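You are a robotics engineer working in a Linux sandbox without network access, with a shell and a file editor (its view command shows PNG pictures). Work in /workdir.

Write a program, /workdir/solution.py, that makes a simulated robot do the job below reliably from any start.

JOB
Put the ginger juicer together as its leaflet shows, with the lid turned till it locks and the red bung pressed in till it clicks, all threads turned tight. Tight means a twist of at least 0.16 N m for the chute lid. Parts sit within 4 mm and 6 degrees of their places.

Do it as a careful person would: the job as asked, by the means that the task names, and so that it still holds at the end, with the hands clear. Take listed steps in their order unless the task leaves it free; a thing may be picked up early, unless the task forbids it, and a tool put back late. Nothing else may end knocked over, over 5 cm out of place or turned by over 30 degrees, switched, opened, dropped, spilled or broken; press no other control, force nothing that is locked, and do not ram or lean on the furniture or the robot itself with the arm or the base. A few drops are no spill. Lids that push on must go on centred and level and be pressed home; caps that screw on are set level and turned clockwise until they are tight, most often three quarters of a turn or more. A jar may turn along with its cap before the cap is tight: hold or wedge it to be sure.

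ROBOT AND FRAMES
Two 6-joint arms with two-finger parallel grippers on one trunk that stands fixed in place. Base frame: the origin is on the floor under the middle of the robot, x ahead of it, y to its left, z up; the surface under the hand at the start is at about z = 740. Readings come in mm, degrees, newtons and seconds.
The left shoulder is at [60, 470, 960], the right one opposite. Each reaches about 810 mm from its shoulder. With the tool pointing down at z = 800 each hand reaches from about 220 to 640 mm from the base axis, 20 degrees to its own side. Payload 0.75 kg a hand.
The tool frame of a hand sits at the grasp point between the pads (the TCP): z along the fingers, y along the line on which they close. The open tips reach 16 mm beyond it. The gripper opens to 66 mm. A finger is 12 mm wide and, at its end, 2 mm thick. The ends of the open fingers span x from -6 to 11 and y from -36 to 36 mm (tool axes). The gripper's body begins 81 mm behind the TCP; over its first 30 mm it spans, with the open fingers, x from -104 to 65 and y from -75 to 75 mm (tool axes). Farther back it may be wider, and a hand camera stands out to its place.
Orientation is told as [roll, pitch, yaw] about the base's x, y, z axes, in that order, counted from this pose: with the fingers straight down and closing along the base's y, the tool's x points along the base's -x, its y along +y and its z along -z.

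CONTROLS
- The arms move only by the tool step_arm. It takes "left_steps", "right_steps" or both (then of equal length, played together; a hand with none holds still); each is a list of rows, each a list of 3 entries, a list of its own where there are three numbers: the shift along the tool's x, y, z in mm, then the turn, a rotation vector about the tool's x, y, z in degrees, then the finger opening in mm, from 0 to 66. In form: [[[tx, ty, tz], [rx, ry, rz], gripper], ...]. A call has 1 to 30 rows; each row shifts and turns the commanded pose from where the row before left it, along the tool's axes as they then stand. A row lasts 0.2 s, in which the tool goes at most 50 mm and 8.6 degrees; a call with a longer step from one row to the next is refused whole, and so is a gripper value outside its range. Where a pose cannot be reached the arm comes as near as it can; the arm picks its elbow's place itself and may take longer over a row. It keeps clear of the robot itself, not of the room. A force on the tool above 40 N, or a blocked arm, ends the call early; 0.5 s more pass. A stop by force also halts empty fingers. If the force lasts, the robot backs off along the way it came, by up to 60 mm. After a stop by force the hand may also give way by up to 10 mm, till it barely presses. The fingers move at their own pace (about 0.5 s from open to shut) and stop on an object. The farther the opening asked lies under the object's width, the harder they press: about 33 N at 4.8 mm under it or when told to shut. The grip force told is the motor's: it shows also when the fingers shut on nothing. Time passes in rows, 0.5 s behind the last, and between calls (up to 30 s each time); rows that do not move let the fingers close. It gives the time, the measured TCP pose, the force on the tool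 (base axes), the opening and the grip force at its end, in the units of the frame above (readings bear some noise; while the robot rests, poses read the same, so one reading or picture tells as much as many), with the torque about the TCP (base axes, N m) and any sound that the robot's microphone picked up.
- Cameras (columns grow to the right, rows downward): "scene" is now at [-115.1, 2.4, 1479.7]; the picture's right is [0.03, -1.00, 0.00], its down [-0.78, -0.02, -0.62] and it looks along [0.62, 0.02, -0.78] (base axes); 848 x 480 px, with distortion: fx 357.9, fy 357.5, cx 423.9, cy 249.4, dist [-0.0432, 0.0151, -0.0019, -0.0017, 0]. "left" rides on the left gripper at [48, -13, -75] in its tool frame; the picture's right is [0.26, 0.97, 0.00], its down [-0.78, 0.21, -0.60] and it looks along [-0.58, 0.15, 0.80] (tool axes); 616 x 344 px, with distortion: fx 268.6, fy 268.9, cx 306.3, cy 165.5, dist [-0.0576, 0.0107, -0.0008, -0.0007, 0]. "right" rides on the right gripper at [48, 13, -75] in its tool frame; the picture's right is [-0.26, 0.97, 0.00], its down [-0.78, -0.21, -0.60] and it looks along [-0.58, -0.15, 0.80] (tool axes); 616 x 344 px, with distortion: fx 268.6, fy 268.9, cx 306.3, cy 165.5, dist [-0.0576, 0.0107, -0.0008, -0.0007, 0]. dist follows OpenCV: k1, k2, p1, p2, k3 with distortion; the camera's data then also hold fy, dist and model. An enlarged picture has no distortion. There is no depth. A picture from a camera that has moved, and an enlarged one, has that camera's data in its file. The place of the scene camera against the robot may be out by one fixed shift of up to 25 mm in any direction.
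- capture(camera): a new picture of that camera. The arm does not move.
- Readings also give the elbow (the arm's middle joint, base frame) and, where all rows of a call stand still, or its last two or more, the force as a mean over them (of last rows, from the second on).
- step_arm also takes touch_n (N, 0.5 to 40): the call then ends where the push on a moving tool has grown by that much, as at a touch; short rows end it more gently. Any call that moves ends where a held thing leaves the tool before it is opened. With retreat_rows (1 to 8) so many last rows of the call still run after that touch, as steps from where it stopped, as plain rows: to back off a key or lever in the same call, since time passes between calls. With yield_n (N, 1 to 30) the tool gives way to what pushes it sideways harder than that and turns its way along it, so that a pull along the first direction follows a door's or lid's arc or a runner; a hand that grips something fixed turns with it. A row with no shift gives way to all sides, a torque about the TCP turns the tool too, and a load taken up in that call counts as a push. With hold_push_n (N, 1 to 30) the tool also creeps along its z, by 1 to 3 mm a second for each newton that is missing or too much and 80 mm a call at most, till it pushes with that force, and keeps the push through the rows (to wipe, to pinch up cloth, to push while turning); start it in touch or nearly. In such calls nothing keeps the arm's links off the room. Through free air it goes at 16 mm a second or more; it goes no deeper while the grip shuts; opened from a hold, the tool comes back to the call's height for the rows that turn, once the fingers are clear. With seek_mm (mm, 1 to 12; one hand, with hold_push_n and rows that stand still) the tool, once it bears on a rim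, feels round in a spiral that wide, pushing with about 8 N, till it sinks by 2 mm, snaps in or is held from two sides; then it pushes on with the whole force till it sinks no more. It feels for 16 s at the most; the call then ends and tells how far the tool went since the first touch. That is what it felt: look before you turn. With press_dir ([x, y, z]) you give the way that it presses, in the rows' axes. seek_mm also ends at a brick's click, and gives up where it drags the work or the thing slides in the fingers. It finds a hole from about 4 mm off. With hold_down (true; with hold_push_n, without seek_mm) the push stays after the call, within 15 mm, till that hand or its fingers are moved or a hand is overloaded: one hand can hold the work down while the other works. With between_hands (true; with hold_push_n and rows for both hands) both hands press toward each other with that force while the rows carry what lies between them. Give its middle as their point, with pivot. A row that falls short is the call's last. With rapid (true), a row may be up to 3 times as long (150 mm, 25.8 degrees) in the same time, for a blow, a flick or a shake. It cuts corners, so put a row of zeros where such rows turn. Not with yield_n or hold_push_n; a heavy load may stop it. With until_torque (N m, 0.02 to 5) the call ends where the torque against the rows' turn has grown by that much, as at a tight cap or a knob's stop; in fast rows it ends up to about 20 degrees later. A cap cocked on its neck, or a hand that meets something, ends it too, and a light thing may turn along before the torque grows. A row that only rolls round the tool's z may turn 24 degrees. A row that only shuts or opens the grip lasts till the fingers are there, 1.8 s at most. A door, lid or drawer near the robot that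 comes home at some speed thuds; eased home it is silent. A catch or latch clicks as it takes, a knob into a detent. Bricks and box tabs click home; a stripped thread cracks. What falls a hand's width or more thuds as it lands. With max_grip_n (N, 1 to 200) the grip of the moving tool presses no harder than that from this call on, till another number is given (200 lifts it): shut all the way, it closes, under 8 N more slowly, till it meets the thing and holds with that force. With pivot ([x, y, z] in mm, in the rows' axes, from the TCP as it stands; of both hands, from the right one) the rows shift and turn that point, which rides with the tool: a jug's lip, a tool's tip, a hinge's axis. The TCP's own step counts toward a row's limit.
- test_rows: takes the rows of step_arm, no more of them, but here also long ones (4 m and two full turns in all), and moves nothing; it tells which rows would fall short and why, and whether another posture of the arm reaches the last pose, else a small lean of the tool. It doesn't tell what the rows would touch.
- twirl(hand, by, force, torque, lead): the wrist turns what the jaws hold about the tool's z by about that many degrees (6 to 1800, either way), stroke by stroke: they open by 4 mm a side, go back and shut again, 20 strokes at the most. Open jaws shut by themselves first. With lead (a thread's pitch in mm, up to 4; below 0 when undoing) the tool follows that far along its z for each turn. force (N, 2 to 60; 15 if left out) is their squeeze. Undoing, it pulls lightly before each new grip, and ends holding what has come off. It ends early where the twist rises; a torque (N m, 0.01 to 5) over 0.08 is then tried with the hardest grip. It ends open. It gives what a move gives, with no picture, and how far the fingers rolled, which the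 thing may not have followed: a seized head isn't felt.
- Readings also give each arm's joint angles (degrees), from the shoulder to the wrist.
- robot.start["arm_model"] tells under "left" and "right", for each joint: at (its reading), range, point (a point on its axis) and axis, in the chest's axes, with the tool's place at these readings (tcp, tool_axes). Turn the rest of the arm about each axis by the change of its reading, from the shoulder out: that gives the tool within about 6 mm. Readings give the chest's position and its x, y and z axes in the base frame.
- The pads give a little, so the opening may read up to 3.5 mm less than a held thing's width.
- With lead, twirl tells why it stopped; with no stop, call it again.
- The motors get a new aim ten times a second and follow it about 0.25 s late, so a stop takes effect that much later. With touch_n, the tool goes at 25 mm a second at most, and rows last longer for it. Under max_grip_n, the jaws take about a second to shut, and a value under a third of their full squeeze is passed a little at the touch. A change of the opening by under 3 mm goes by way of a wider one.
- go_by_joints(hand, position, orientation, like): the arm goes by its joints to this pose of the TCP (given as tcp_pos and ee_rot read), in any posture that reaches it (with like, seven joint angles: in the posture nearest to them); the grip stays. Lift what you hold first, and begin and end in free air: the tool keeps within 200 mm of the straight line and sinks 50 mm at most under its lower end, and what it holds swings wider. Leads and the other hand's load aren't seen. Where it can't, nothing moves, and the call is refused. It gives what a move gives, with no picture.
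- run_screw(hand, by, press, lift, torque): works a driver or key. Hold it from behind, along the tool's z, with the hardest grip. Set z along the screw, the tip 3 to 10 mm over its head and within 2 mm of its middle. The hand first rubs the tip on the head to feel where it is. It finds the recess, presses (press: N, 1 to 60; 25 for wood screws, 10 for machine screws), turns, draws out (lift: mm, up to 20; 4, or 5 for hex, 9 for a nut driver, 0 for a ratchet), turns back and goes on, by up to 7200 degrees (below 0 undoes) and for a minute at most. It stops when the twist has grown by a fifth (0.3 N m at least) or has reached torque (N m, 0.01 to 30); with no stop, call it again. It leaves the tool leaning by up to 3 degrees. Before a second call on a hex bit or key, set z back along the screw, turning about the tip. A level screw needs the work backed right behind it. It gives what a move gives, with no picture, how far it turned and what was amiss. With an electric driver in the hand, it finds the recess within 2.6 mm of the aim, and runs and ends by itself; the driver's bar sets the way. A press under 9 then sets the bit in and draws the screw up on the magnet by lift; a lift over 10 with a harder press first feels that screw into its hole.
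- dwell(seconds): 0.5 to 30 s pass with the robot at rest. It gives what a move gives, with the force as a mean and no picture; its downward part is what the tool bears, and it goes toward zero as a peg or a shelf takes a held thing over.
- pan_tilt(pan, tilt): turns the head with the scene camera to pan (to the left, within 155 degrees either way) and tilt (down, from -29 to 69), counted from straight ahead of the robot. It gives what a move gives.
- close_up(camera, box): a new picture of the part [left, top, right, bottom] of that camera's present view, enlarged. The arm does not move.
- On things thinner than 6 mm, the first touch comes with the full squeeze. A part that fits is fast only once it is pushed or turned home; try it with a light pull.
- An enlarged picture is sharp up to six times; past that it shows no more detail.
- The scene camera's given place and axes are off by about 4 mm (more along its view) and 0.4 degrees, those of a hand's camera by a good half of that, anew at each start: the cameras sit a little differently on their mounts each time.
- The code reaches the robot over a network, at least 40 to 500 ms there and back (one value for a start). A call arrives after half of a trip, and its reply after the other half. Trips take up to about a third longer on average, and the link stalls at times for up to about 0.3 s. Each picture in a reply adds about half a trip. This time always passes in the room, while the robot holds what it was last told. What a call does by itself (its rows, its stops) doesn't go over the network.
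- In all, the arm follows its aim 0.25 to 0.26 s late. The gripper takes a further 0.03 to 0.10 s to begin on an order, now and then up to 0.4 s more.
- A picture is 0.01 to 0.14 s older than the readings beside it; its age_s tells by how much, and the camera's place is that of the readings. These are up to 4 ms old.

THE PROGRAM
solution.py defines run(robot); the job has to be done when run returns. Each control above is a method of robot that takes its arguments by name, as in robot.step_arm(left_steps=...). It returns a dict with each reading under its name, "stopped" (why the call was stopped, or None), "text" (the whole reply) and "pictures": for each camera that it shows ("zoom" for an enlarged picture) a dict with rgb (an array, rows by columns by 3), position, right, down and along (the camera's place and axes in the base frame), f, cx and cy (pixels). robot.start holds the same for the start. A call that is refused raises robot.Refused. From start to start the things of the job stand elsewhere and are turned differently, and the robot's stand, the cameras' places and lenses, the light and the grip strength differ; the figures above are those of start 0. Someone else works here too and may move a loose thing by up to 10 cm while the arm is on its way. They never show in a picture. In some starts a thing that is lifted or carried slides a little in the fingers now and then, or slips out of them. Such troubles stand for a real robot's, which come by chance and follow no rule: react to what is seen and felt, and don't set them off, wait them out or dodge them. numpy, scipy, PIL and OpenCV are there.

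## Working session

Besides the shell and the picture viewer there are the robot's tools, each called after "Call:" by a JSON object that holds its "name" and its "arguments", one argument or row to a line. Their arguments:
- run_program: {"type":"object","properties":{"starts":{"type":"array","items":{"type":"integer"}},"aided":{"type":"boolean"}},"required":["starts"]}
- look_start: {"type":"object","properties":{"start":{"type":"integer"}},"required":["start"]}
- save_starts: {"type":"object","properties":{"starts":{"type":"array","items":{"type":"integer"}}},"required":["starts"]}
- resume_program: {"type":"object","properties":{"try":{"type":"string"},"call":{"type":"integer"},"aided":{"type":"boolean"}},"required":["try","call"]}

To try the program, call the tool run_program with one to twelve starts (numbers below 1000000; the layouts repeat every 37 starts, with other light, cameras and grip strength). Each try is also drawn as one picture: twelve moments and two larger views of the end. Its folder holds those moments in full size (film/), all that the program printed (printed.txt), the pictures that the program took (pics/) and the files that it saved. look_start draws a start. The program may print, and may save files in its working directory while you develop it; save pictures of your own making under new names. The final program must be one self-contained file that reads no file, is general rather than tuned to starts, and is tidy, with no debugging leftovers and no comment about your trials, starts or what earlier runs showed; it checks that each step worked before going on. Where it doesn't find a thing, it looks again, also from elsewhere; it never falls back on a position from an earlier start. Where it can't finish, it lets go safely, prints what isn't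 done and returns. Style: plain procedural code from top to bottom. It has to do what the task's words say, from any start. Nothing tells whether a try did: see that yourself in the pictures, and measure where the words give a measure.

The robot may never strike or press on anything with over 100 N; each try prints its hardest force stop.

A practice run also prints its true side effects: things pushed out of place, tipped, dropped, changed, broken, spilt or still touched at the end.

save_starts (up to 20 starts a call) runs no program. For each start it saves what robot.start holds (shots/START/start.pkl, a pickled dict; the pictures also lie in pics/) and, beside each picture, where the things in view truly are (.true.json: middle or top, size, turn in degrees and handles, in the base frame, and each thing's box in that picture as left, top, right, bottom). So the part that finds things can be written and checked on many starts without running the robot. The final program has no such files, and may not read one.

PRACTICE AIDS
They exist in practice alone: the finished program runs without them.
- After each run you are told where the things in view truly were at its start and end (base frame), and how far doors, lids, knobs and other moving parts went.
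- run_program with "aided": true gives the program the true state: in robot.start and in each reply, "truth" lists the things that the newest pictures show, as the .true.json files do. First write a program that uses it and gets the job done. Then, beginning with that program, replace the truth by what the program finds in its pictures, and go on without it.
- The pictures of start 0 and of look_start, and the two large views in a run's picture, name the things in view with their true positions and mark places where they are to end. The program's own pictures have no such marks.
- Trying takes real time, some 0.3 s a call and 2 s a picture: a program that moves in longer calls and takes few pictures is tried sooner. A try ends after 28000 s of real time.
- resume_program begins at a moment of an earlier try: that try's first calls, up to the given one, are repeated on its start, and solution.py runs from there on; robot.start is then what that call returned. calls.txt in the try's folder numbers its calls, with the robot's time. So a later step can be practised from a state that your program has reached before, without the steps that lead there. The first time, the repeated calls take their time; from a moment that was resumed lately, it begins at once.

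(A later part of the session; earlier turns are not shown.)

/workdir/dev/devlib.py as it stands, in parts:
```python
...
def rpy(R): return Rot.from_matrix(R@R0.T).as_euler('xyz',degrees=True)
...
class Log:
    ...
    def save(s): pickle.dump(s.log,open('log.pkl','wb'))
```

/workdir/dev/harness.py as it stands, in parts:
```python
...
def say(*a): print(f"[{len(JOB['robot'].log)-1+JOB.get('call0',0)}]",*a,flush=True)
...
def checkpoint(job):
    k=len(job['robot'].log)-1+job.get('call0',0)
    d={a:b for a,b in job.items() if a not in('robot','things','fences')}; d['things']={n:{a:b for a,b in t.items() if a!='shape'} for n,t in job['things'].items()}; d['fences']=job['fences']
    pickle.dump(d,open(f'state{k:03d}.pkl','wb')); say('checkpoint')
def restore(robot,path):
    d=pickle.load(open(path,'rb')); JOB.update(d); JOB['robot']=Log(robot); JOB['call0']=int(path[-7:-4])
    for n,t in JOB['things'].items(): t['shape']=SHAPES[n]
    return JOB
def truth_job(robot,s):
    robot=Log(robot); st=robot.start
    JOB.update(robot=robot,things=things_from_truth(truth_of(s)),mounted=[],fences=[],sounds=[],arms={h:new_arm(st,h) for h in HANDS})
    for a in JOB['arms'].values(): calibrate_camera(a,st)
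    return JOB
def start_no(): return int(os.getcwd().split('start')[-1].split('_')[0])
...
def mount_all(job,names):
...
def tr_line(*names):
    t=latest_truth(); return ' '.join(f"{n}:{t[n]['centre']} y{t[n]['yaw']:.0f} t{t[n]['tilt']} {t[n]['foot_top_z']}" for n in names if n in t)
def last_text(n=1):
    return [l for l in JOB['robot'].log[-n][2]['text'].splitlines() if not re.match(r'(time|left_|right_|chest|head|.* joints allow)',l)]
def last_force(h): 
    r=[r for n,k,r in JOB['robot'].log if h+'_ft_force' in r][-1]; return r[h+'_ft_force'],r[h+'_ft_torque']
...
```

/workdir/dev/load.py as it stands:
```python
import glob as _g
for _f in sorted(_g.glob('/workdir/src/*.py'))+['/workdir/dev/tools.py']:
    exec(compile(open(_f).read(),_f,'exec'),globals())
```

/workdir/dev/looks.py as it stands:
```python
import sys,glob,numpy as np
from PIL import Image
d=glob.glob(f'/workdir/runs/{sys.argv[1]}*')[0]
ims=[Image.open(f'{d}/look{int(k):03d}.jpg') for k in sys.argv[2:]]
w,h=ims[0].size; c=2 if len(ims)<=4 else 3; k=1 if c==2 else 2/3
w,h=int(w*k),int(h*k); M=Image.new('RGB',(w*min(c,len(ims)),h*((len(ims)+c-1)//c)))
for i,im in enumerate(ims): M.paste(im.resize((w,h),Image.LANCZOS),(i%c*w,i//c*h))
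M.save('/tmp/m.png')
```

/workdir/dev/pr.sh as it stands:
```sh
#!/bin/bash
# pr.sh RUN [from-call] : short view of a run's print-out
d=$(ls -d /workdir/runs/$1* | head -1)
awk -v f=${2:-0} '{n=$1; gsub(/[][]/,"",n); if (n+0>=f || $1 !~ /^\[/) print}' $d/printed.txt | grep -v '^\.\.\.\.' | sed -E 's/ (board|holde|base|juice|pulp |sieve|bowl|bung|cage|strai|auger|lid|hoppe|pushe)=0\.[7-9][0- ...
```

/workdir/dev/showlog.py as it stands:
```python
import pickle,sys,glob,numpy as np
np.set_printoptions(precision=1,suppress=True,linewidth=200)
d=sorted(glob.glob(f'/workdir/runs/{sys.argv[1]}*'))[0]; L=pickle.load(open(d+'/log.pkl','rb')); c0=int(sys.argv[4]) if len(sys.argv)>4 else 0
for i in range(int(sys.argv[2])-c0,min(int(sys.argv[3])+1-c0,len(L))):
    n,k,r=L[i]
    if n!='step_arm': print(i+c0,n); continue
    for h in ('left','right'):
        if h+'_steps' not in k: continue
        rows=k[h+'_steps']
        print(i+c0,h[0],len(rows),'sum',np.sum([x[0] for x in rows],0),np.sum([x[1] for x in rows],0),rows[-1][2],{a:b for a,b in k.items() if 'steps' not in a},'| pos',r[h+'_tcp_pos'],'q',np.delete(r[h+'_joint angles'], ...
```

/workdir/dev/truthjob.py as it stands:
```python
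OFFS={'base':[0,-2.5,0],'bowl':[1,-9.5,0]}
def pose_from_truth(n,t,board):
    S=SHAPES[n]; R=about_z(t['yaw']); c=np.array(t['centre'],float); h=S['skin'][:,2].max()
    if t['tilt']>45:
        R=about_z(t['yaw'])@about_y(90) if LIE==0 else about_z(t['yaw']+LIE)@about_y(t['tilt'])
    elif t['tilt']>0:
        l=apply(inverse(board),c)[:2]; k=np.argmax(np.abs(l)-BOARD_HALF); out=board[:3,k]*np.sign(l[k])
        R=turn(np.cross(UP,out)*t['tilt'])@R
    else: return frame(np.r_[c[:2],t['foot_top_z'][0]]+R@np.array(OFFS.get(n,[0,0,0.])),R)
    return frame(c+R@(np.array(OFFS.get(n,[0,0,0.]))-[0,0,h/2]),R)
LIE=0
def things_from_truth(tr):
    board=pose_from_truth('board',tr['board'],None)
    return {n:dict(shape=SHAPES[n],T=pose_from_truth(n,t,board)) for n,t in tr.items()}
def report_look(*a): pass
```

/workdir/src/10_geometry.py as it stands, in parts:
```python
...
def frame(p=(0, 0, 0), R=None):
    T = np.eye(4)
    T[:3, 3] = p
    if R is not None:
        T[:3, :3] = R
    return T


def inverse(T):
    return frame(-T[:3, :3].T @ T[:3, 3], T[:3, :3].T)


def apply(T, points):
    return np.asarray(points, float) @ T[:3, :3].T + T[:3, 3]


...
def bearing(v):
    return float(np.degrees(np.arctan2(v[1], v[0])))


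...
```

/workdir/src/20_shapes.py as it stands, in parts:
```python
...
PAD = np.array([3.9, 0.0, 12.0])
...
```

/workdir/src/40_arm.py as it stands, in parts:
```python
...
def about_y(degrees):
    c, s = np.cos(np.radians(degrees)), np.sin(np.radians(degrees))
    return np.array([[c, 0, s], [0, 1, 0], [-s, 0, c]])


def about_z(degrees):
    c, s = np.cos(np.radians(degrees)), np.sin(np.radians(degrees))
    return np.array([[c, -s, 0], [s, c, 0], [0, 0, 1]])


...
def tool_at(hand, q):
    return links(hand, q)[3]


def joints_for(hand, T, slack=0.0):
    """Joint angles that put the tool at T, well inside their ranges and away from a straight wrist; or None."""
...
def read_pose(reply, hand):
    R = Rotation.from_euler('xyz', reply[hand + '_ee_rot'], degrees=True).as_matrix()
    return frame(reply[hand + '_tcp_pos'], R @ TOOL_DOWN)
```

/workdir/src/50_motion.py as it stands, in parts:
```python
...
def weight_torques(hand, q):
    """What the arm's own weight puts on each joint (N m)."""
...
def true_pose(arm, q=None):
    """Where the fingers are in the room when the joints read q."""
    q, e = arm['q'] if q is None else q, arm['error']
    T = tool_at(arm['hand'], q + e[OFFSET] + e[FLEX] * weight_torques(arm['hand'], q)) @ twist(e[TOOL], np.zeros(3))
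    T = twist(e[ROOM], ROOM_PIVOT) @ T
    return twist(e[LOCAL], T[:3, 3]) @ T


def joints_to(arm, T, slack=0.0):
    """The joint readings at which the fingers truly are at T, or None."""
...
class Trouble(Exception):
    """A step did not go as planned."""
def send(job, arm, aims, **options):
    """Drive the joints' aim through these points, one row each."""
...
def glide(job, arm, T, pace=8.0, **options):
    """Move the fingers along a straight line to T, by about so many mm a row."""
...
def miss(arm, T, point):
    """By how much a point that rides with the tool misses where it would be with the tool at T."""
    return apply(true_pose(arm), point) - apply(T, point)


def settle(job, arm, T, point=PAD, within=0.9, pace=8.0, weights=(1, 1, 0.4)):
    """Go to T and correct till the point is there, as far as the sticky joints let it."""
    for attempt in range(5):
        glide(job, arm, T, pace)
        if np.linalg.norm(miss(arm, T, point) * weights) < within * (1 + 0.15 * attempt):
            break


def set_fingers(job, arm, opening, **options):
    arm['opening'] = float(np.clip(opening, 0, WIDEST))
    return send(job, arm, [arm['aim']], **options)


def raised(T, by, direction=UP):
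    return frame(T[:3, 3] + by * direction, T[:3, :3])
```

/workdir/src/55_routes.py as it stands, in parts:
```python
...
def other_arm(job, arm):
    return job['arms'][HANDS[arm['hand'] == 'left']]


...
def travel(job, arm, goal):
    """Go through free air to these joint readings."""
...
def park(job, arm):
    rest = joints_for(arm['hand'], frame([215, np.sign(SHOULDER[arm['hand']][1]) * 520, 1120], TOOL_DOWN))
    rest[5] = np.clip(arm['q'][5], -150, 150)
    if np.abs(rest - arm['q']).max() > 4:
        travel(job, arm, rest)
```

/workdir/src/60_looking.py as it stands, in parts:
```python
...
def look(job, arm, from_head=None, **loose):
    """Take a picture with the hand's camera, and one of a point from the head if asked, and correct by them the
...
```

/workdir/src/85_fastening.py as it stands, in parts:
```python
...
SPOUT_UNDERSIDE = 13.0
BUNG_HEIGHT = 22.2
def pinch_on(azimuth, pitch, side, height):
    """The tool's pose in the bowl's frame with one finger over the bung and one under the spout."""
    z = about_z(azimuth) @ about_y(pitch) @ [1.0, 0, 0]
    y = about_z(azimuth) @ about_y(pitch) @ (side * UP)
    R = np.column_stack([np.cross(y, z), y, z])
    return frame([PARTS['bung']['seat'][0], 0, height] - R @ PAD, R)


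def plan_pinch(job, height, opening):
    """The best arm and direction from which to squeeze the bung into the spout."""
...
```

```bash
cd /workdir; sed -i "s/'bung': part((-77.3, 0, 125.8), 8, 'bowl', \[(0, 17, 20.8)\]),/'bung': part((-77.3, 0, 125.8), 8, 'bowl', [(0, 17, 20.8)], fall=4),/" src/20_shapes.py
cat >> src/85_fastening.py <<'E'


def press_bung(job):
    """Squeeze bung and spout between the fingers, so that the bowl does not tip, till the bung clicks."""
    things = job['things']
    top = apply(inverse(things['bowl']['T']) @ things['bung']['T'], [0, 0, BUNG_HEIGHT])[2]
    height, opening = (top + SPOUT_UNDERSIDE) / 2 + 0.5, top - SPOUT_UNDERSIDE + 10
    cost, arm, way = plan_pinch(job, height, opening)
    if arm is None:
        raise Trouble('no hand can reach under the spout')
    say('PINCH', arm['hand'], way, cost, top)  # dev

    def hand_at(back):
        return things['bowl']['T'] @ pinch_on(*way, height) @ frame([0, 0, -back])

    park(job, other_arm(job, arm))
    arm['opening'] = opening
    travel(job, arm, joints_to(arm, hand_at(48), 4))
    for back in (24, 20):
        look(job, arm, base=0.3, bowl=0.5, bung=0.7)
        settle(job, arm, hand_at(back), within=1.2, weights=(0.7, 0.7, 1))
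        say('miss', miss(arm, hand_at(back), PAD))  # dev
    glide(job, arm, hand_at(0), 5)
    look(job, arm, bung=0.5)
    settle(job, arm, hand_at(0), within=1.6, weights=(1, 1, 0.7))
    say('miss', miss(arm, hand_at(0), PAD))  # dev
    heard = len(job['sounds'])
    set_fingers(job, arm, 0)
    say('pinch', arm['width'], last_text())  # dev
    look(job, arm); say(tr_line('bowl', 'bung'))  # dev
    set_fingers(job, arm, opening - 3)
    glide(job, arm, raised(true_pose(arm), -48, true_pose(arm)[:3, 2]), 7)
    look(job, arm, bowl=1.0, bung=2.0); say(tr_line('bowl', 'bung'))  # dev
E
python3 - <<'E'
p='src/50_motion.py'; s=open(p).read()
s=s.replace("def settle(job, arm, T, point=PAD, within=0.9, pace=8.0):","def settle(job, arm, T, point=PAD, within=0.9, pace=8.0, weights=(1, 1, 0.4)):").replace("point) * [1, 1, 0.4]) <","point) * weights) <")
open(p,'w').write(s)
E
cat > solution.py <<'E'
exec(open('/workdir/dev/harness.py').read())
def run(robot):
    job=restore(robot,'/workdir/runs/013_start2/state127.pkl'); job['stop']=None
    try:
        mount_all(job,['bung']); say(tr_line('bowl','bung'))
        press_bung(job); checkpoint(job)
    finally:
        job['robot'].save(); print(job['sounds']); print('.'*1500)
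E
```

```text
(no output)
```

Call:
{"name": "resume_program", "arguments": {
  "try": "013_start2",
  "call": 127,
  "aided": true
}}

```text
start 2: the program ran to its end; ended at 238 s after 50 calls; force stops 0; side effects: none; picture: runs/015_start2/film.png
truly, at the start (base frame, mm): juicer base middle [552.0, -24.0, 816.0], turned -54.0 degrees; juice cup middle [580.0, -243.0, 788.0], turned -91.0 degrees; froth sieve middle [459.0, -425.0, 752.0], turned -145.0 degrees; pulp cup middle [360.0, -202.0, 788.0], turned 94.0 degrees; juicing bowl middle [603.0, 246.0, 783.0], turned 6.0 degrees; wiper cage middle [421.0, 349.0, 777.0], turned -36.0 degrees; strainer screen middle [404.0, 195.0, 779.0], turned 46.0 degrees; juicer auger middle [289.0, 371.0, 773.0], turned -167.0 degrees; feed hopper middle [328.0, -30.0, 768.0], turned 110.0 degrees; ginger pusher middle [308.0, -274.0, 791.0], turned 76.0 degrees; spout bung middle [353.0, -341.0, 769.0], turned -91.0 degrees; chute lid middle [574.0, -360.0, 778.0], turned 84.0 degrees; juicer prep board middle [472.0, -17.0, 746.0], turned -91.0 degrees; bung holder middle [353.0, -341.0, 759.0], turned -91.0 degrees
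truly, at the end (base frame, mm): juicer base middle [554.0, -21.0, 816.0], turned -56.0 degrees; juice cup middle [498.0, 60.0, 798.0], turned -56.0 degrees; froth sieve middle [498.0, 60.0, 832.0], turned -41.0 degrees; pulp cup middle [607.0, -105.0, 798.0], turned -10.0 degrees; juicing bowl middle [560.0, -15.0, 883.0], turned -58.0 degrees; wiper cage middle [421.0, 349.0, 777.0], turned -36.0 degrees; strainer screen middle [404.0, 196.0, 779.0], turned 46.0 degrees; juicer auger middle [289.0, 371.0, 773.0], turned -167.0 degrees; feed hopper middle [328.0, -30.0, 768.0], turned 110.0 degrees; ginger pusher middle [308.0, -273.0, 791.0], turned 76.0 degrees; spout bung middle [512.0, 45.0, 895.0], turned 74.0 degrees; chute lid middle [574.0, -360.0, 778.0], turned 84.0 degrees; juicer prep board middle [472.0, -17.0, 746.0], turned -91.0 degrees; juicer leaflet middle [829.0, 27.0, 873.0], turned -93.0 degrees; bung holder middle [353.0, -341.0, 759.0], turned -91.0 degrees
/1171 shift [-0.   0.1  0.2  0.1 -0.1  0.1]  bung: est-true [ 0.2  0.2 -7.4] tilt 0.1/5 foot 884.0
[165] miss [ 0.85 -0.18  1.13]
[167] look r base=0.44/359 juice=0.54/48 sieve=0.44/123 bowl=0.13/411 bung=0.26/70 all=0.31/1011 shift [-1.  -0.8 -2.3 -0.1  0.   0.1]  bung: est-true [ -7.8 -13.8  -5.4] tilt 0.1/16 foot 880.0
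[172] miss [-3.57  3.75  0.37]
[173] pinch 0.0 []
[174] look r base=0.32/50 juice=0.50/62 sieve=0.34/147 bowl=0.57/21 bung=0.26/34 all=0.38/314 shift [-0.6 -1.9  0.3 -0.3 -0.2  0. ]  bung: est-true [-15.8 -14.8 -17.4] tilt 0.1/15 foot 892.0
[174] bowl:[566.0, -10.0, 891.0] y-59 t16 [846.0, 936.0] bung:[521.0, 53.0, 906.0] y72 t15 [892.0, 920.0]
[177] look r base=0.63/523 juice=0.52/62 sieve=0.81/107 pulp =0.50/72 bowl=0.42/351 bung=0.20/70 all=0.55/1191 shift [-0.9 -3.7 -1.6 -0.1 -0.4  0.5]  bung: est-true [-6.4 -6.9 -6.4] tilt 0.1/8 foot 883.0
[177] bowl:[560.0, -15.0, 883.0] y-58 t0 [852.0, 914.0] bung:[512.0, 45.0, 895.0] y74 t8 [883.0, 908.0]
[177] checkpoint
[]
............................................................................................................................................................................................................................................................................................................................................................................................................................................................................................................................................................................................................................................................................................................................................................................................................................................................................................................................................................................................................................................................................................................................................................................................................................................................................................................................................................................................................................................................................................................................................................
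```

```bash
cd /workdir; dev/pr.sh 015_start2
```

```text
[127] checkpoint
[127] PLAN bung right (0, 17, 20.8) 37 1.2 
[131] look r all=0.88/245 shift [-0.8 0. -0.5 0. -0. -0.2] bung: est-true [-0. -0. 0.1] tilt 0.0/0 foot 758.0
[133] look r board=0.65/17 all=0.84/217 shift [0. -0. 0.2 0. -0.1 -0.1] bung: est-true [-0. -0.1 0.1] tilt 0.0/0 foot 758.0
[135] take miss [0.23 0.2 1.21]
[136] width 19.5
[138] look r board=0.56/18 all=0.89/154 shift [0.3 0.4 0.1 -0. -0. 0.3] bung: est-true [-0.1 -0.3 -0.2] tilt 0.9/0 foot 787.0
[142] look r bowl=0.66/312 all=0.81/1600 shift [0.3 0.2 -0. -0.1 -0.1 0.] bung: est-true [0.2 -0.2 0.] tilt 0.9/1 foot 902.0
[144] hover miss [-0.43 0.02 -3.47]
[146] look r bowl=0.61/254 board=0.62/42 all=0.79/1407 shift [0.2 -0. -0. -0.1 0. 0.] bung: est-true [-0.3 -0.5 0.1] tilt 1.8/1 foot 889.0
[150] hover miss [0.5 -0.34 -0.38]
[152] look r bowl=0.49/232 all=0.73/955 shift [-0.4 0.1 0. -0. -0.1 -0.] bung: est-true [-0.3 0.6 -0.] tilt 3.4/5 foot 887.0
[152] seat miss [1.03 0.99 6.41]
[156] look r bowl=0.47/368 bung=0.41/104 all=0.73/1955 shift [0. -0.1 0.1 -0. -0.1 -0.] bung: est-true [0.2 0.4 -7.4] tilt 0.1/5 foot 884.0
[156] checkpoint
[156] bowl:[557.0, -19.0, 883.0] y-55 t0 [852.0, 914.0] bung:[505.0, 38.0, 896.0] y74 t5 [884.0, 908.0]
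[156] PINCH right (80, 9, 1) 3.0874853217703846 47.98561209037943
[158] look r bowl=0.50/464 bung=0.18/71 all=0.68/1374 shift [0.2 0.5 0.2 0.2 0.1 0.2] bung: est-true [0.3 0.4 -7.3] tilt 0.0/5 foot 884.0
[161] miss [0.44 0.08 0.89]
[162] look r bowl=0.51/415 bung=0.15/71 all=0.66/1171 shift [-0. 0.1 0.2 0.1 -0.1 0.1] bung: est-true [0.2 0.2 -7.4] tilt 0.1/5 foot 884.0
[165] miss [0.85 -0.18 1.13]
[167] look r base=0.44/359 juice=0.54/48 sieve=0.44/123 bowl=0.13/411 bung=0.26/70 all=0.31/1011 shift [-1. -0.8 -2.3 -0.1 0. 0.1] bung: est-true [-7.8 -13.8 -5.4] tilt 0.1/16 foot 880.0
[172] miss [-3.57 3.75 0.37]
[173] pinch 0.0 []
[174] look r base=0.32/50 juice=0.50/62 sieve=0.34/147 bowl=0.57/21 bung=0.26/34 all=0.38/314 shift [-0.6 -1.9 0.3 -0.3 -0.2 0.] bung: est-true [-15.8 -14.8 -17.4] tilt 0.1/15 foot 892.0
[174] bowl:[566.0, -10.0, 891.0] y-59 t16 [846.0, 936.0] bung:[521.0, 53.0, 906.0] y72 t15 [892.0, 920.0]
[177] look r base=0.63/523 juice=0.52/62 pulp =0.50/72 bowl=0.42/351 bung=0.20/70 all=0.55/1191 shift [-0.9 -3.7 -1.6 -0.1 -0.4 0.5] bung: est-true [-6.4 -6.9 -6.4] tilt 0.1/8 foot 883.0
[177] bowl:[560.0, -15.0, 883.0] y-58 t0 [852.0, 914.0] bung:[512.0, 45.0, 895.0] y74 t8 [883.0, 908.0]
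[177] checkpoint
[]
```

```bash
cd /workdir; python3 dev/looks.py 015_start2 156 162 167 174; python3 dev/showlog.py 015_start2 147 154 127
```

```text
147 r 1 sum [-1.   2.8  2.8] [0.6 1.2 1. ] 0.0 {} | pos [501.4, 19.9, 905.5] q [  53.    47.8   51.5  -21.8   51.6 -137.5] F [15.1, 21.0, -1.5] w 19.5 
148 r 1 sum [ 3.2 -0.9 -1.7] [ 0.3  0.4 -0.2] 0.0 {} | pos [503.8, 18.6, 906.4] q [  52.8   47.6   51.9  -21.8   51.1 -137.5] F [1.7, 1.8, -6.2] w 19.5 
149 r 1 sum [-2.7 -1.5  2.8] [-0.1 -0.3 -0.2] 0.0 {} | pos [503.7, 18.6, 906.8] q [  52.8   47.5   51.8  -21.8   51.2 -137.8] F [0.3, -0.7, -3.7] w 19.5 
150 r 1 sum [ 0.6  0.3 -0.2] [-0.1  0.1  0.4] 0.0 {} | pos [504.1, 19.2, 907.5] q [  52.8   47.5   51.8  -21.8   50.9 -137.6] F [6.5, 6.2, -3.2] w 19.5 
151 r 2 sum [-12.6   0.8  12.7] [-0.4 -0.8 -0.5] 0.0 {} | pos [504.6, 20.2, 907.3] q [  52.9   47.5   52.3  -22.8   50.2 -136.6] F [3.3, 3.9, 3.7] w 19.5 
152 capture
153 r 1 sum [0. 0. 0.] [0. 0. 0.] 29.8 {} | pos [504.0, 21.0, 906.9] q [  53.    47.5   52.3  -22.4   50.1 -137. ] F [2.8, 4.1, 2.3] w 29.6 
154 r 4 sum [ 30.4  -3.9 -37.1] [1.3 1.6 0.4] 29.8 {} | pos [503.1, 20.0, 930.5] q [  52.9   46.1   50.2  -21.3   53.3 -138.9] F [0.8, 1.5, -6.5] w 29.6 
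```

View /tmp/m.png

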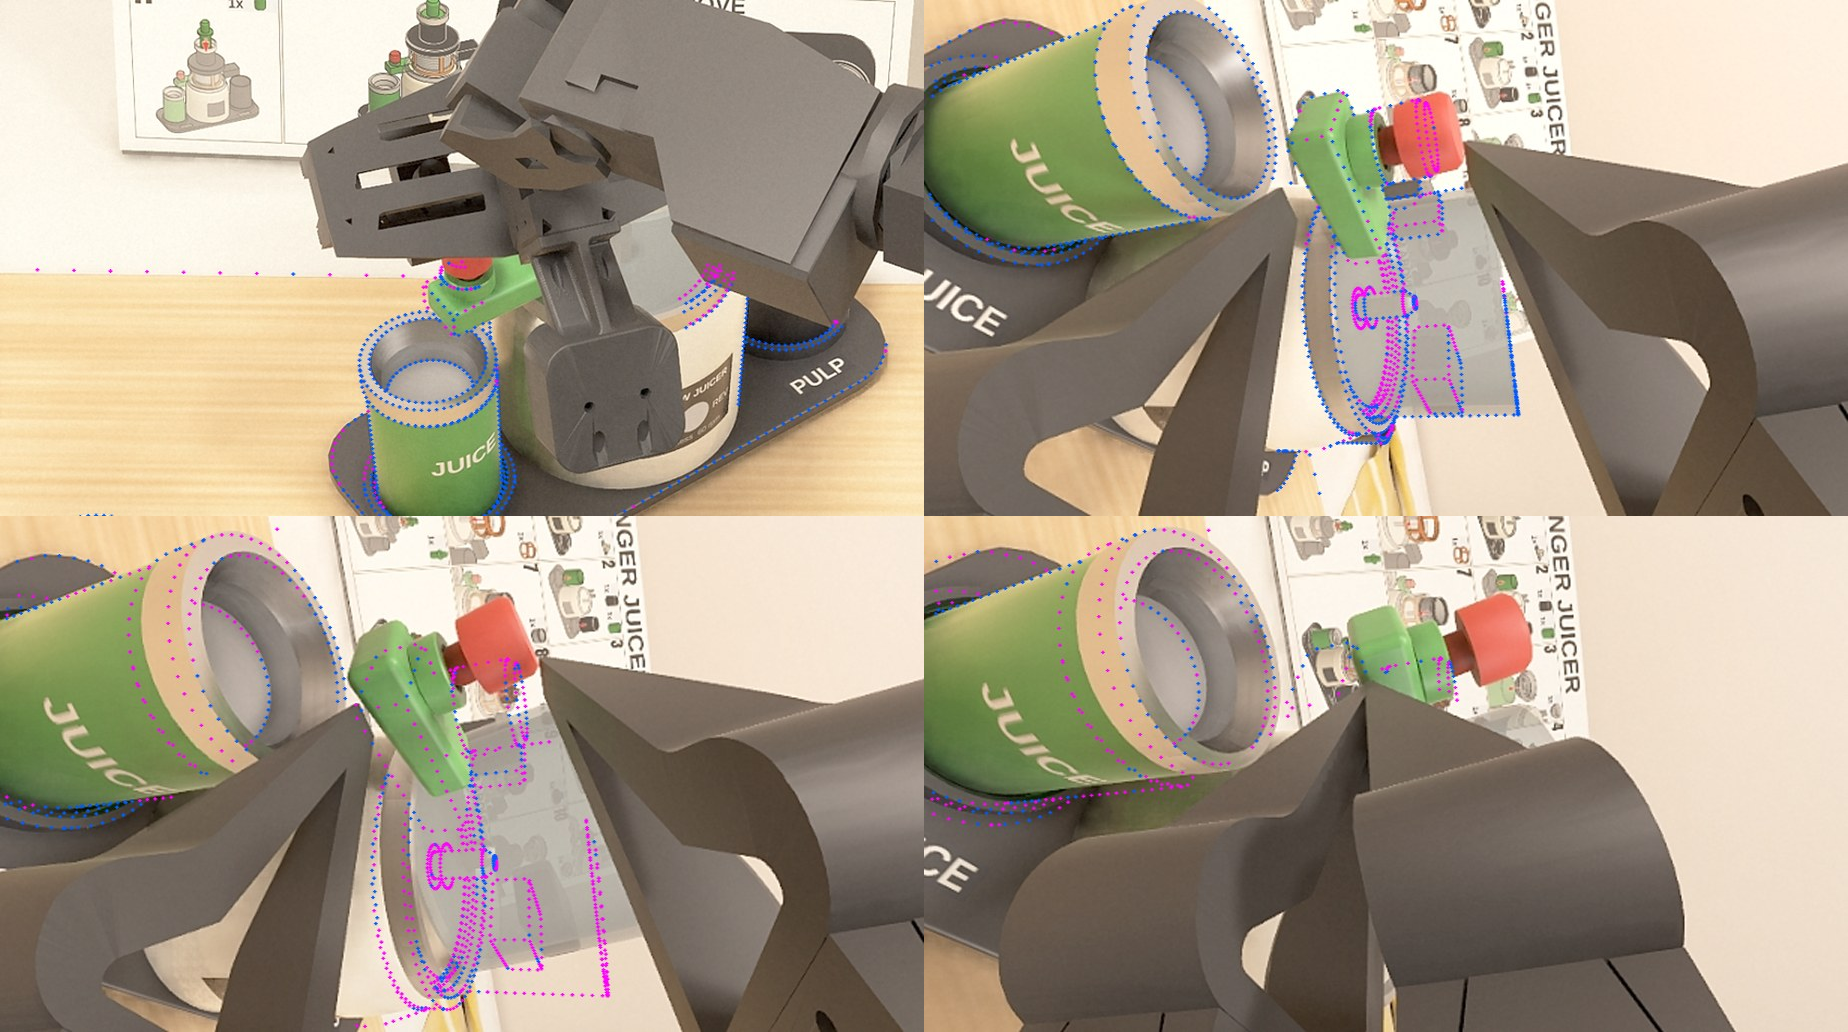

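```bash
cd /workdir; cat > solution.py <<'E'
exec(open('/workdir/dev/harness.py').read())
def run(robot):
    job=truth_job(robot,start_no()); rng=np.random.default_rng(1); D=[]
    try:
        park(job,job['arms']['left']); arm=job['arms']['right']; h='right'
        for P,tilt in (([505,22,990],37),([420,-330,900],22)):
            az=bearing(np.array(P)-SHOULDER[h]); T0=frame(P,about_z(az)@about_y(-tilt)@TOOL_DOWN)
            travel(job,arm,joints_to(arm,T0)); q0=arm['q'].copy()
            # staircase
            centre=q0-SAG*weight_torques(h,q0)
            for a in (1.6,0.6,0,-0.4,-0.7,-1,-1.3,-1.6,-2,-0.6,0,0.4,0.7,1,1.3,1.6,2):
                send(job,arm,[centre+a*STICTION]); print('stair',a,((arm['q']-q0)/STICTION).round(2),last_force(h)[0])
            for mode in ('glide','dither2','dither1'):
                for k in range(8):
                    T=raised(T0,1,rng.normal(size=3)*3); q=joints_to(arm,T)
                    if mode=='glide': glide(job,arm,T)
                    else:
                        c=q-SAG*weight_torques(h,q)
                        A=np.repeat([1.45,-1.3,1.15,-1.0,0.85,-0.7,0],2) if mode=='dither2' else np.array([1.7,-1.6,1.5,-1.4,1.3,-1.2,1.1,-1.0,0.9,-0.8,0.7,0])
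                        send(job,arm,[c+a*STICTION for a in A])
                        if k<2: arm['aim']=arm['aim']+(arm['q']-q)*(1 if k==0 else 0.5)
                    print(mode,(arm['q']-q).round(2),miss(arm,T,PAD).round(1))
    finally:
        job['robot'].save(); print('.'*1500)
E
```

```text
(no output)
```

Call:
{"name": "run_program", "arguments": {
  "starts": [2],
  "aided": true
}}

```text
start 2: the program ran to its end; ended at 155 s after 85 calls; force stops 0; side effects: none; picture: runs/016_start2/film.png
truly, at the start (base frame, mm): juicer base middle [552.0, -24.0, 816.0], turned -54.0 degrees; juice cup middle [580.0, -243.0, 788.0], turned -91.0 degrees; froth sieve middle [459.0, -425.0, 752.0], turned -145.0 degrees; pulp cup middle [360.0, -202.0, 788.0], turned 94.0 degrees; juicing bowl middle [603.0, 246.0, 783.0], turned 6.0 degrees; wiper cage middle [421.0, 349.0, 777.0], turned -36.0 degrees; strainer screen middle [404.0, 195.0, 779.0], turned 46.0 degrees; juicer auger middle [289.0, 371.0, 773.0], turned -167.0 degrees; feed hopper middle [328.0, -30.0, 768.0], turned 110.0 degrees; ginger pusher middle [308.0, -274.0, 791.0], turned 76.0 degrees; spout bung middle [353.0, -341.0, 769.0], turned -91.0 degrees; chute lid middle [574.0, -360.0, 778.0], turned 84.0 degrees; juicer prep board middle [472.0, -17.0, 746.0], turned -91.0 degrees; bung holder middle [353.0, -341.0, 759.0], turned -91.0 degrees
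truly, at the end (base frame, mm): juicer base middle [552.0, -24.0, 816.0], turned -54.0 degrees; juice cup middle [580.0, -243.0, 788.0], turned -91.0 degrees; froth sieve middle [459.0, -425.0, 752.0], turned -145.0 degrees; pulp cup middle [360.0, -202.0, 788.0], turned 94.0 degrees; juicing bowl middle [603.0, 246.0, 783.0], turned 6.0 degrees; wiper cage middle [421.0, 349.0, 777.0], turned -36.0 degrees; strainer screen middle [404.0, 195.0, 779.0], turned 46.0 degrees; juicer auger middle [289.0, 371.0, 773.0], turned -167.0 degrees; feed hopper middle [328.0, -30.0, 768.0], turned 110.0 degrees; ginger pusher middle [308.0, -274.0, 791.0], turned 76.0 degrees; spout bung middle [353.0, -341.0, 769.0], turned -91.0 degrees; chute lid middle [574.0, -360.0, 778.0], turned 84.0 degrees; bung holder middle [353.0, -341.0, 759.0], turned -91.0 degrees; juicer prep board middle [472.0, -17.0, 746.0], turned -91.0 degrees; compress cloth middle [773.0, -425.0, 749.0], its own corners [[662.0, -281.0, 741.0], [856.0, -283.0, 744.0], [868.0, -553.0, 741.0], [669.0, -561.0, 741.0]], 45% lying open
dither2 [-0.04  0.15  0.01  0.09 -0.26 -0.44] [ 0.6  0.1 -0.7]
dither2 [-0.05 -0.13 -0.12 -0.16  0.65  0.59] [-1.  -1.1  0.7]
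dither2 [ 0.01 -0.38  0.33  0.43  0.05 -0.21] [-2.   0.2  0.6]
dither2 [-0.17 -0.2  -0.02 -0.11  0.32 -0.01] [-0.2 -1.5  1. ]
dither2 [ 0.06 -0.06 -0.06 -0.33 -0.08  0.47] [0.8 0.  0.9]
dither2 [ 0.05 -0.05 -0.13 -0.18  0.18  0.15] [0.3 0.1 0.8]
dither2 [ 0.15 -0.08 -0.18 -0.44  0.46  0.46] [-0.3  0.   0.9]
dither2 [-0.21  0.11 -0.34 -0.03  0.02  0.06] [ 2.3 -0.7  1.1]
dither1 [-0.14 -0.33 -0.28  0.26  0.32 -0.29] [1.3 0.  3.4]
dither1 [ 0.06  0.16  0.14 -0.14 -0.    0.32] [-1.1 -0.3 -1.9]
dither1 [ 0.07  0.07  0.17  0.2  -0.24 -0.43] [-0.6  0.6 -1.1]
dither1 [ 0.11  0.36  0.01 -0.11 -0.07  0.25] [-0.4  0.4 -2.4]
dither1 [-0.2   0.15  0.1   0.43 -0.15 -0.69] [-0.1 -0.6 -1.4]
dither1 [ 0.01  0.18 -0.03  0.14 -0.45 -0.06] [ 1.3  0.9 -0.4]
dither1 [ 0.09  0.07  0.3  -0.2  -0.07 -0.08] [-1.8 -0.5 -2. ]
dither1 [-0.08 -0.01  0.25 -0.1   0.16 -0.04] [-1.7 -1.5 -1.5]
............................................................................................................................................................................................................................................................................................................................................................................................................................................................................................................................................................................................................................................................................................................................................................................................................................................................................................................................................................................................................................................................................................................................................................................................................................................................................................................................................................................................................................................................................................................................................................
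```

```bash
cd /workdir; dev/pr.sh 016_start2
```

```text
stair 1.6 [1.18 0.81 0.11 2.15 0.51 0.63] [1.8, 1.6, 3.0]
stair 0.6 [1.53 1.09 -0.54 1.59 2.29 1.59] [-10.6, -11.7, -2.8]
stair 0 [1.51 1.02 -0.33 1.59 1.21 1.57] [-7.3, -8.0, -3.9]
stair -0.4 [1.28 0.98 -1.53 1.43 0.64 1.11] [-7.9, -8.3, -5.0]
stair -0.7 [1.08 0.86 -1.29 1.28 -0.83 0.67] [13.6, 16.3, 3.4]
stair -1 [0.28 1.02 -1.87 0.77 0.68 0.11] [-3.8, -3.8, -5.2]
stair -1.3 [-0.2 1.04 -3.41 1.02 2.39 -0.29] [-1.4, -0.3, -3.9]
stair -1.6 [-0.33 0.61 -2.34 0.6 -2.04 -0.94] [16.6, 18.0, 2.4]
stair -2 [-0.19 0.65 -3.27 -0.14 0.84 -0.43] [-0.5, 0.3, -6.4]
stair -0.6 [-0.3 0.64 -1.51 0.16 0.1 -0.25] [15.6, 15.7, 3.8]
stair 0 [0.61 0.41 -0.81 1.52 -0.07 0.27] [4.3, 5.4, 0.6]
stair 0.4 [0.89 0.36 -0.25 0.98 1.36 1.17] [-0.4, -0.9, -1.5]
stair 0.7 [1.07 0.56 -0.63 0.89 2.43 1.32] [-7.4, -7.0, -3.4]
stair 1 [1.36 0.42 -0.16 1.4 1.51 1.18] [-8.0, -7.5, -1.1]
stair 1.3 [1.6 0.42 0.78 1.28 0.33 1.38] [5.6, 5.2, 4.8]
stair 1.6 [1.95 0.63 0.72 1.39 3.09 1.95] [-6.2, -7.4, 0.1]
stair 2 [1.78 0.61 0.88 3.31 2.86 1.58] [-0.2, -0.9, 3.9]
glide [0.07 -0.11 -0.03 0.17 0.54 0.25] [-2. -0.3 0.4]
glide [0.34 0.69 -0.05 0.04 -0.24 0.47] [-2.4 3.6 -7.2]
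glide [-0.14 0.56 -0.32 0.28 0.16 -0.06] [1. -0.1 -4.5]
glide [0.04 0.44 -0.02 0.09 -0.02 0.11] [-0.4 0.7 -5.]
glide [-0.04 0.64 -0.89 0.06 0.55 -0.09] [1.1 0.6 -2.1]
glide [0.08 -0.42 1.22 -0.04 -0.7 0.07] [-1.7 -0.6 -2.6]
glide [-0.1 0.1 0.01 0.27 -0.11 -0.19] [0.5 -0. -1.]
glide [0.03 -1.24 1.48 -0.06 -0.74 -0.04] [-1.8 -1.7 5.1]
dither2 [0.11 -0.11 -0.19 0.04 0.1 -0.2] [-0.8 1.1 2.4]
dither2 [0.02 0.5 -1.24 -0.17 0.25 0.4] [2.2 2. 2.9]
dither2 [0.11 0.1 0.62 -0.07 -0.02 0.1] [-2. -0.6 -5.7]
dither2 [0.06 -0.52 0.19 -0.1 -0.07 0.16] [-0.7 -0.1 4.8]
dither2 [-0.01 -0.05 1.1 -0.1 -0.55 0.03] [-0.9 -1.5 -6.3]
dither2 [-0.07 -0.53 0.81 -0. -0.28 0.01] [-0.6 -1.8 0.7]
dither2 [-0.18 -0.4 0.27 -0.12 -0.47 0.06] [2.1 -1.3 3.6]
dither2 [-0. -0.02 -0.25 -0.18 0.07 0.16] [0.8 0. 1.9]
dither1 [-0.03 -0.06 -0.5 -0.05 0.66 0.22] [0. -0.8 2.9]
dither1 [0.24 0.54 -0.06 -0.09 -0.38 0.14] [-1. 2.8 -5.]
dither1 [-0.01 0.33 0.52 -0.22 -0.36 0.1] [0.3 -0.8 -7.]
dither1 [-0.15 0.38 0.36 0.28 -0.35 -0.48] [0.7 -0.6 -6.4]
dither1 [-0.09 -0.39 0.33 -0.04 0.26 -0.07] [-0.4 -2.2 1.5]
dither1 [-0.11 0.23 1.15 0.15 -0.78 -0.52] [-0.2 -1.4 -9.4]
dither1 [-0.25 -0.98 1.68 0.01 -0.8 -0.15] [0.2 -4.1 0.8]
dither1 [-0.1 -0.33 0.37 0.24 0.06 -0.4] [-0.6 -1.3 1.]
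stair 1.6 [0.59 0.05 1.02 -1.14 1.29 3.79] [1.3, 0.3, 4.0]
stair 0.6 [0.15 0.19 0.79 1.34 2.25 0.93] [-6.7, -1.7, -1.0]
stair 0 [-1.8 0.19 0.45 0.49 1.94 -2.54] [-3.5, -1.4, -2.4]
stair -0.4 [-2.12 0.23 0.35 1.66 1.11 -3.73] [-1.8, -0.4, -3.7]
stair -0.7 [-3.9 0.22 -0.91 2.55 1.52 -5.59] [1.4, 0.5, -4.1]
stair -1 [-4.25 0.19 -0.97 2.13 1.22 -5.94] [-2.4, 1.2, -6.7]
stair -1.3 [-4.7 -0.18 -1.02 2.91 -0.47 -7.36] [3.8, 1.2, -5.6]
stair -1.6 [-4.8 -0.23 -1.24 2.94 0.03 -7.45] [-0.4, 0.0, -6.9]
stair -2 [-5.28 -0.72 -1.67 3.22 0.65 -7.96] [0.4, 1.1, -6.7]
stair -0.6 [-4.11 -0.83 -1.56 1.73 -0.21 -5.97] [3.1, 1.6, 1.7]
stair 0 [-1.16 -0.8 -1.37 -0.52 0.73 1.18] [0.5, -0.7, 3.4]
stair 0.4 [-1.33 -0.48 -0.7 -0.46 0.59 1.01] [2.7, 1.2, 3.7]
stair 0.7 [-0.84 -0.31 -0.76 0.25 1.64 0.73] [1.8, -0.1, 2.8]
stair 1 [-0.03 -0.07 -0.1 -0.5 1.24 2.36] [1.2, 0.0, 4.5]
stair 1.3 [0.09 0.33 -0.09 -0.56 1.59 2.49] [0.9, -1.1, 3.7]
stair 1.6 [0.71 0.53 0.07 -0.23 1.73 3.1] [1.4, -0.1, 4.1]
stair 2 [0.95 1.57 0.26 -0.04 1.97 4.08] [-0.5, -0.6, 2.8]
glide [-0.46 0.36 -0.07 0.47 0.22 -0.77] [0.1 -2.3 -2.3]
glide [-0. 0.11 -0.07 -0.15 0.16 0.08] [-0.1 -0.4 -0.6]
glide [0.1 -0. 0.1 -0.1 -0.1 0.23] [-0.5 0.3 -0.4]
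glide [-0.18 0.12 -0.3 0.48 -0.01 -0.53] [1.8 0.3 0.9]
glide [-0.04 0.07 0.07 0.11 0.16 0.01] [-1. -0.4 -1.1]
glide [-0.15 -0.04 -0.03 -0.19 -0.03 0.16] [0.8 -1.2 0.5]
glide [0.18 -0.19 0.12 -0.34 0.06 0.5] [-0.9 0.2 0.5]
glide [0.11 -0.07 -0.06 -0.52 -0.27 0.59] [1.4 0.3 1.2]
dither2 [-0.04 0.15 0.01 0.09 -0.26 -0.44] [0.6 0.1 -0.7]
dither2 [-0.05 -0.13 -0.12 -0.16 0.65 0.59] [-1. -1.1 0.7]
dither2 [0.01 -0.38 0.33 0.43 0.05 -0.21] [-2. 0.2 0.6]
dither2 [-0.17 -0.2 -0.02 -0.11 0.32 -0.01] [-0.2 -1.5 1.]
dither2 [0.06 -0.06 -0.06 -0.33 -0.08 0.47] [0.8 0. 0.9]
dither2 [0.05 -0.05 -0.13 -0.18 0.18 0.15] [0.3 0.1 0.8]
dither2 [0.15 -0.08 -0.18 -0.44 0.46 0.46] [-0.3 0. 0.9]
dither2 [-0.21 0.11 -0.34 -0.03 0.02 0.06] [2.3 -0.7 1.1]
dither1 [-0.14 -0.33 -0.28 0.26 0.32 -0.29] [1.3 0. 3.4]
dither1 [0.06 0.16 0.14 -0.14 -0. 0.32] [-1.1 -0.3 -1.9]
dither1 [0.07 0.07 0.17 0.2 -0.24 -0.43] [-0.6 0.6 -1.1]
dither1 [0.11 0.36 0.01 -0.11 -0.07 0.25] [-0.4 0.4 -2.4]
dither1 [-0.2 0.15 0.1 0.43 -0.15 -0.69] [-0.1 -0.6 -1.4]
dither1 [0.01 0.18 -0.03 0.14 -0.45 -0.06] [1.3 0.9 -0.4]
dither1 [0.09 0.07 0.3 -0.2 -0.07 -0.08] [-1.8 -0.5 -2.]
dither1 [-0.08 -0.01 0.25 -0.1 0.16 -0.04] [-1.7 -1.5 -1.5]
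```

```bash
cd /workdir; cat > solution.py <<'E'
exec(open('/workdir/dev/harness.py').read())
def run(robot):
    job=truth_job(robot,start_no()); R=job['robot']
    def show(tag,r):
        T=read_pose(r,'right'); print(tag,(T[:3,3]-P0).round(1),(joints_for('right',T,200)-q0).round(2),r['right_ft_force'],round(r['time'],1))
    try:
        park(job,job['arms']['left']); arm=job['arms']['right']; h='right'
        P,tilt=[420,-330,900],22
        az=bearing(np.array(P)-SHOULDER[h]); T0=frame(P,about_z(az)@about_y(-tilt)@TOOL_DOWN)
        travel(job,arm,joints_to(arm,T0)); q0=arm['q'].copy(); P0=tool_at(h,q0)[:3,3]
        Z=[[0,0,0],[0,0,0],66]
        for k in range(7): show('zero',R.step_arm(right_steps=[Z]))
        for k in range(3): show('dwell',R.dwell(seconds=1))
        for k in range(10): show('tiny',R.step_arm(right_steps=[[[0,0.01*(-1)**k,0],[0,0,0],66]]))
        for k in range(12): show('y.5',R.step_arm(right_steps=[[[0,0.5,0],[0,0,0],66]]))
        for k in range(10): show('pm8',R.step_arm(right_steps=[[[0,8*(-1)**(k+1),0],[0,0,0],66]]))
        for k in range(8): show('loop',R.step_arm(right_steps=[[[0,8,0],[0,0,0],66],Z,Z,[[0,-8,0],[0,0,0],66]]))
        for k in range(6): show('loop0',R.step_arm(right_steps=[[[0,8,0],[0,0,0],66],Z,Z,[[0,-8,0],[0,0,0],66],Z,Z,Z]))
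        from devlib import rpy
        for k in range(8): show('joints',R.go_by_joints(hand='right',position=(P0+[0,6*(k%2),0]).tolist(),orientation=rpy(T0[:3,:3]).tolist()))
    finally:
        job['robot'].save(); print('.'*1500)
E
```

```text
(no output)
```

Call:
{"name": "run_program", "arguments": {
  "starts": [2],
  "aided": true
}}

```text
start 2: the program ran to its end; ended at 73 s after 66 calls; force stops 0; side effects: none; picture: runs/017_start2/film.png
truly, at the start (base frame, mm): juicer base middle [552.0, -24.0, 816.0], turned -54.0 degrees; juice cup middle [580.0, -243.0, 788.0], turned -91.0 degrees; froth sieve middle [459.0, -425.0, 752.0], turned -145.0 degrees; pulp cup middle [360.0, -202.0, 788.0], turned 94.0 degrees; juicing bowl middle [603.0, 246.0, 783.0], turned 6.0 degrees; wiper cage middle [421.0, 349.0, 777.0], turned -36.0 degrees; strainer screen middle [404.0, 195.0, 779.0], turned 46.0 degrees; juicer auger middle [289.0, 371.0, 773.0], turned -167.0 degrees; feed hopper middle [328.0, -30.0, 768.0], turned 110.0 degrees; ginger pusher middle [308.0, -274.0, 791.0], turned 76.0 degrees; spout bung middle [353.0, -341.0, 769.0], turned -91.0 degrees; chute lid middle [574.0, -360.0, 778.0], turned 84.0 degrees; juicer prep board middle [472.0, -17.0, 746.0], turned -91.0 degrees; bung holder middle [353.0, -341.0, 759.0], turned -91.0 degrees
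truly, at the end (base frame, mm): juicer base middle [552.0, -24.0, 816.0], turned -54.0 degrees; juice cup middle [580.0, -243.0, 788.0], turned -91.0 degrees; froth sieve middle [459.0, -425.0, 752.0], turned -145.0 degrees; pulp cup middle [360.0, -202.0, 788.0], turned 94.0 degrees; juicing bowl middle [603.0, 246.0, 783.0], turned 6.0 degrees; wiper cage middle [421.0, 349.0, 777.0], turned -36.0 degrees; strainer screen middle [404.0, 195.0, 779.0], turned 46.0 degrees; juicer auger middle [289.0, 371.0, 773.0], turned -167.0 degrees; feed hopper middle [328.0, -30.0, 768.0], turned 110.0 degrees; ginger pusher middle [308.0, -274.0, 791.0], turned 76.0 degrees; spout bung middle [353.0, -341.0, 769.0], turned -91.0 degrees; chute lid middle [574.0, -360.0, 778.0], turned 84.0 degrees; bung holder middle [353.0, -341.0, 759.0], turned -91.0 degrees; juicer prep board middle [472.0, -17.0, 746.0], turned -91.0 degrees; compress cloth middle [773.0, -425.0, 749.0], its own corners [[662.0, -281.0, 741.0], [856.0, -283.0, 744.0], [868.0, -553.0, 741.0], [669.0, -561.0, 741.0]], 45% lying open
  2.8  1. ] [ 0.99 -0.64  0.7  -1.46 -0.45  1.68] [3.0, 0.6, -2.3] 60.2
loop0 [-3.6  3.3  1.1] [ 1.01 -0.63  0.67 -1.29 -0.43  1.56] [-2.0, 0.0, -2.1] 62.2
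loop0 [-4.2  4.9  1.2] [ 1.35 -0.63  0.65 -1.6  -0.4   2.23] [1.6, 1.9, -2.9] 64.1
loop0 [-3.9  3.6  1.3] [ 1.11 -0.68  0.69 -1.43 -0.39  1.86] [2.2, 2.1, -2.3] 66.1
joints [-4.1 -0.9 -4.4] [ 0.18  0.15  0.61 -0.29  0.05  0.13] [-7.6, -2.8, -0.9] 66.9
joints [-5.7  2.7 -6.1] [ 0.86  0.4   0.62 -0.61 -0.02  1.13] [-7.6, -3.8, 0.9] 67.8
joints [-4.  -0.9 -6.2] [ 0.17  0.45  0.58 -0.28 -0.03  0.12] [0.2, -0.8, 0.4] 68.6
joints [-5.2  3.  -6.1] [ 0.88  0.5   0.5  -0.63  0.01  1.16] [-8.2, -3.6, 0.2] 69.4
joints [-3.7 -0.6 -6. ] [ 0.2   0.49  0.48 -0.3   0.03  0.16] [-0.9, 0.0, 0.3] 70.2
joints [-5.1  3.2 -6.3] [ 0.9   0.55  0.48 -0.64 -0.03  1.2 ] [-7.5, -3.7, 0.5] 71.0
joints [-3.4 -0.3 -6.3] [ 0.23  0.56  0.5  -0.32 -0.16  0.21] [1.3, 1.0, 0.9] 71.8
joints [-5.   3.6 -6.2] [ 0.97  0.54  0.5  -0.69 -0.14  1.29] [-5.7, -3.1, 0.4] 72.6
............................................................................................................................................................................................................................................................................................................................................................................................................................................................................................................................................................................................................................................................................................................................................................................................................................................................................................................................................................................................................................................................................................................................................................................................................................................................................................................................................................................................................................................................................................................................................................
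```

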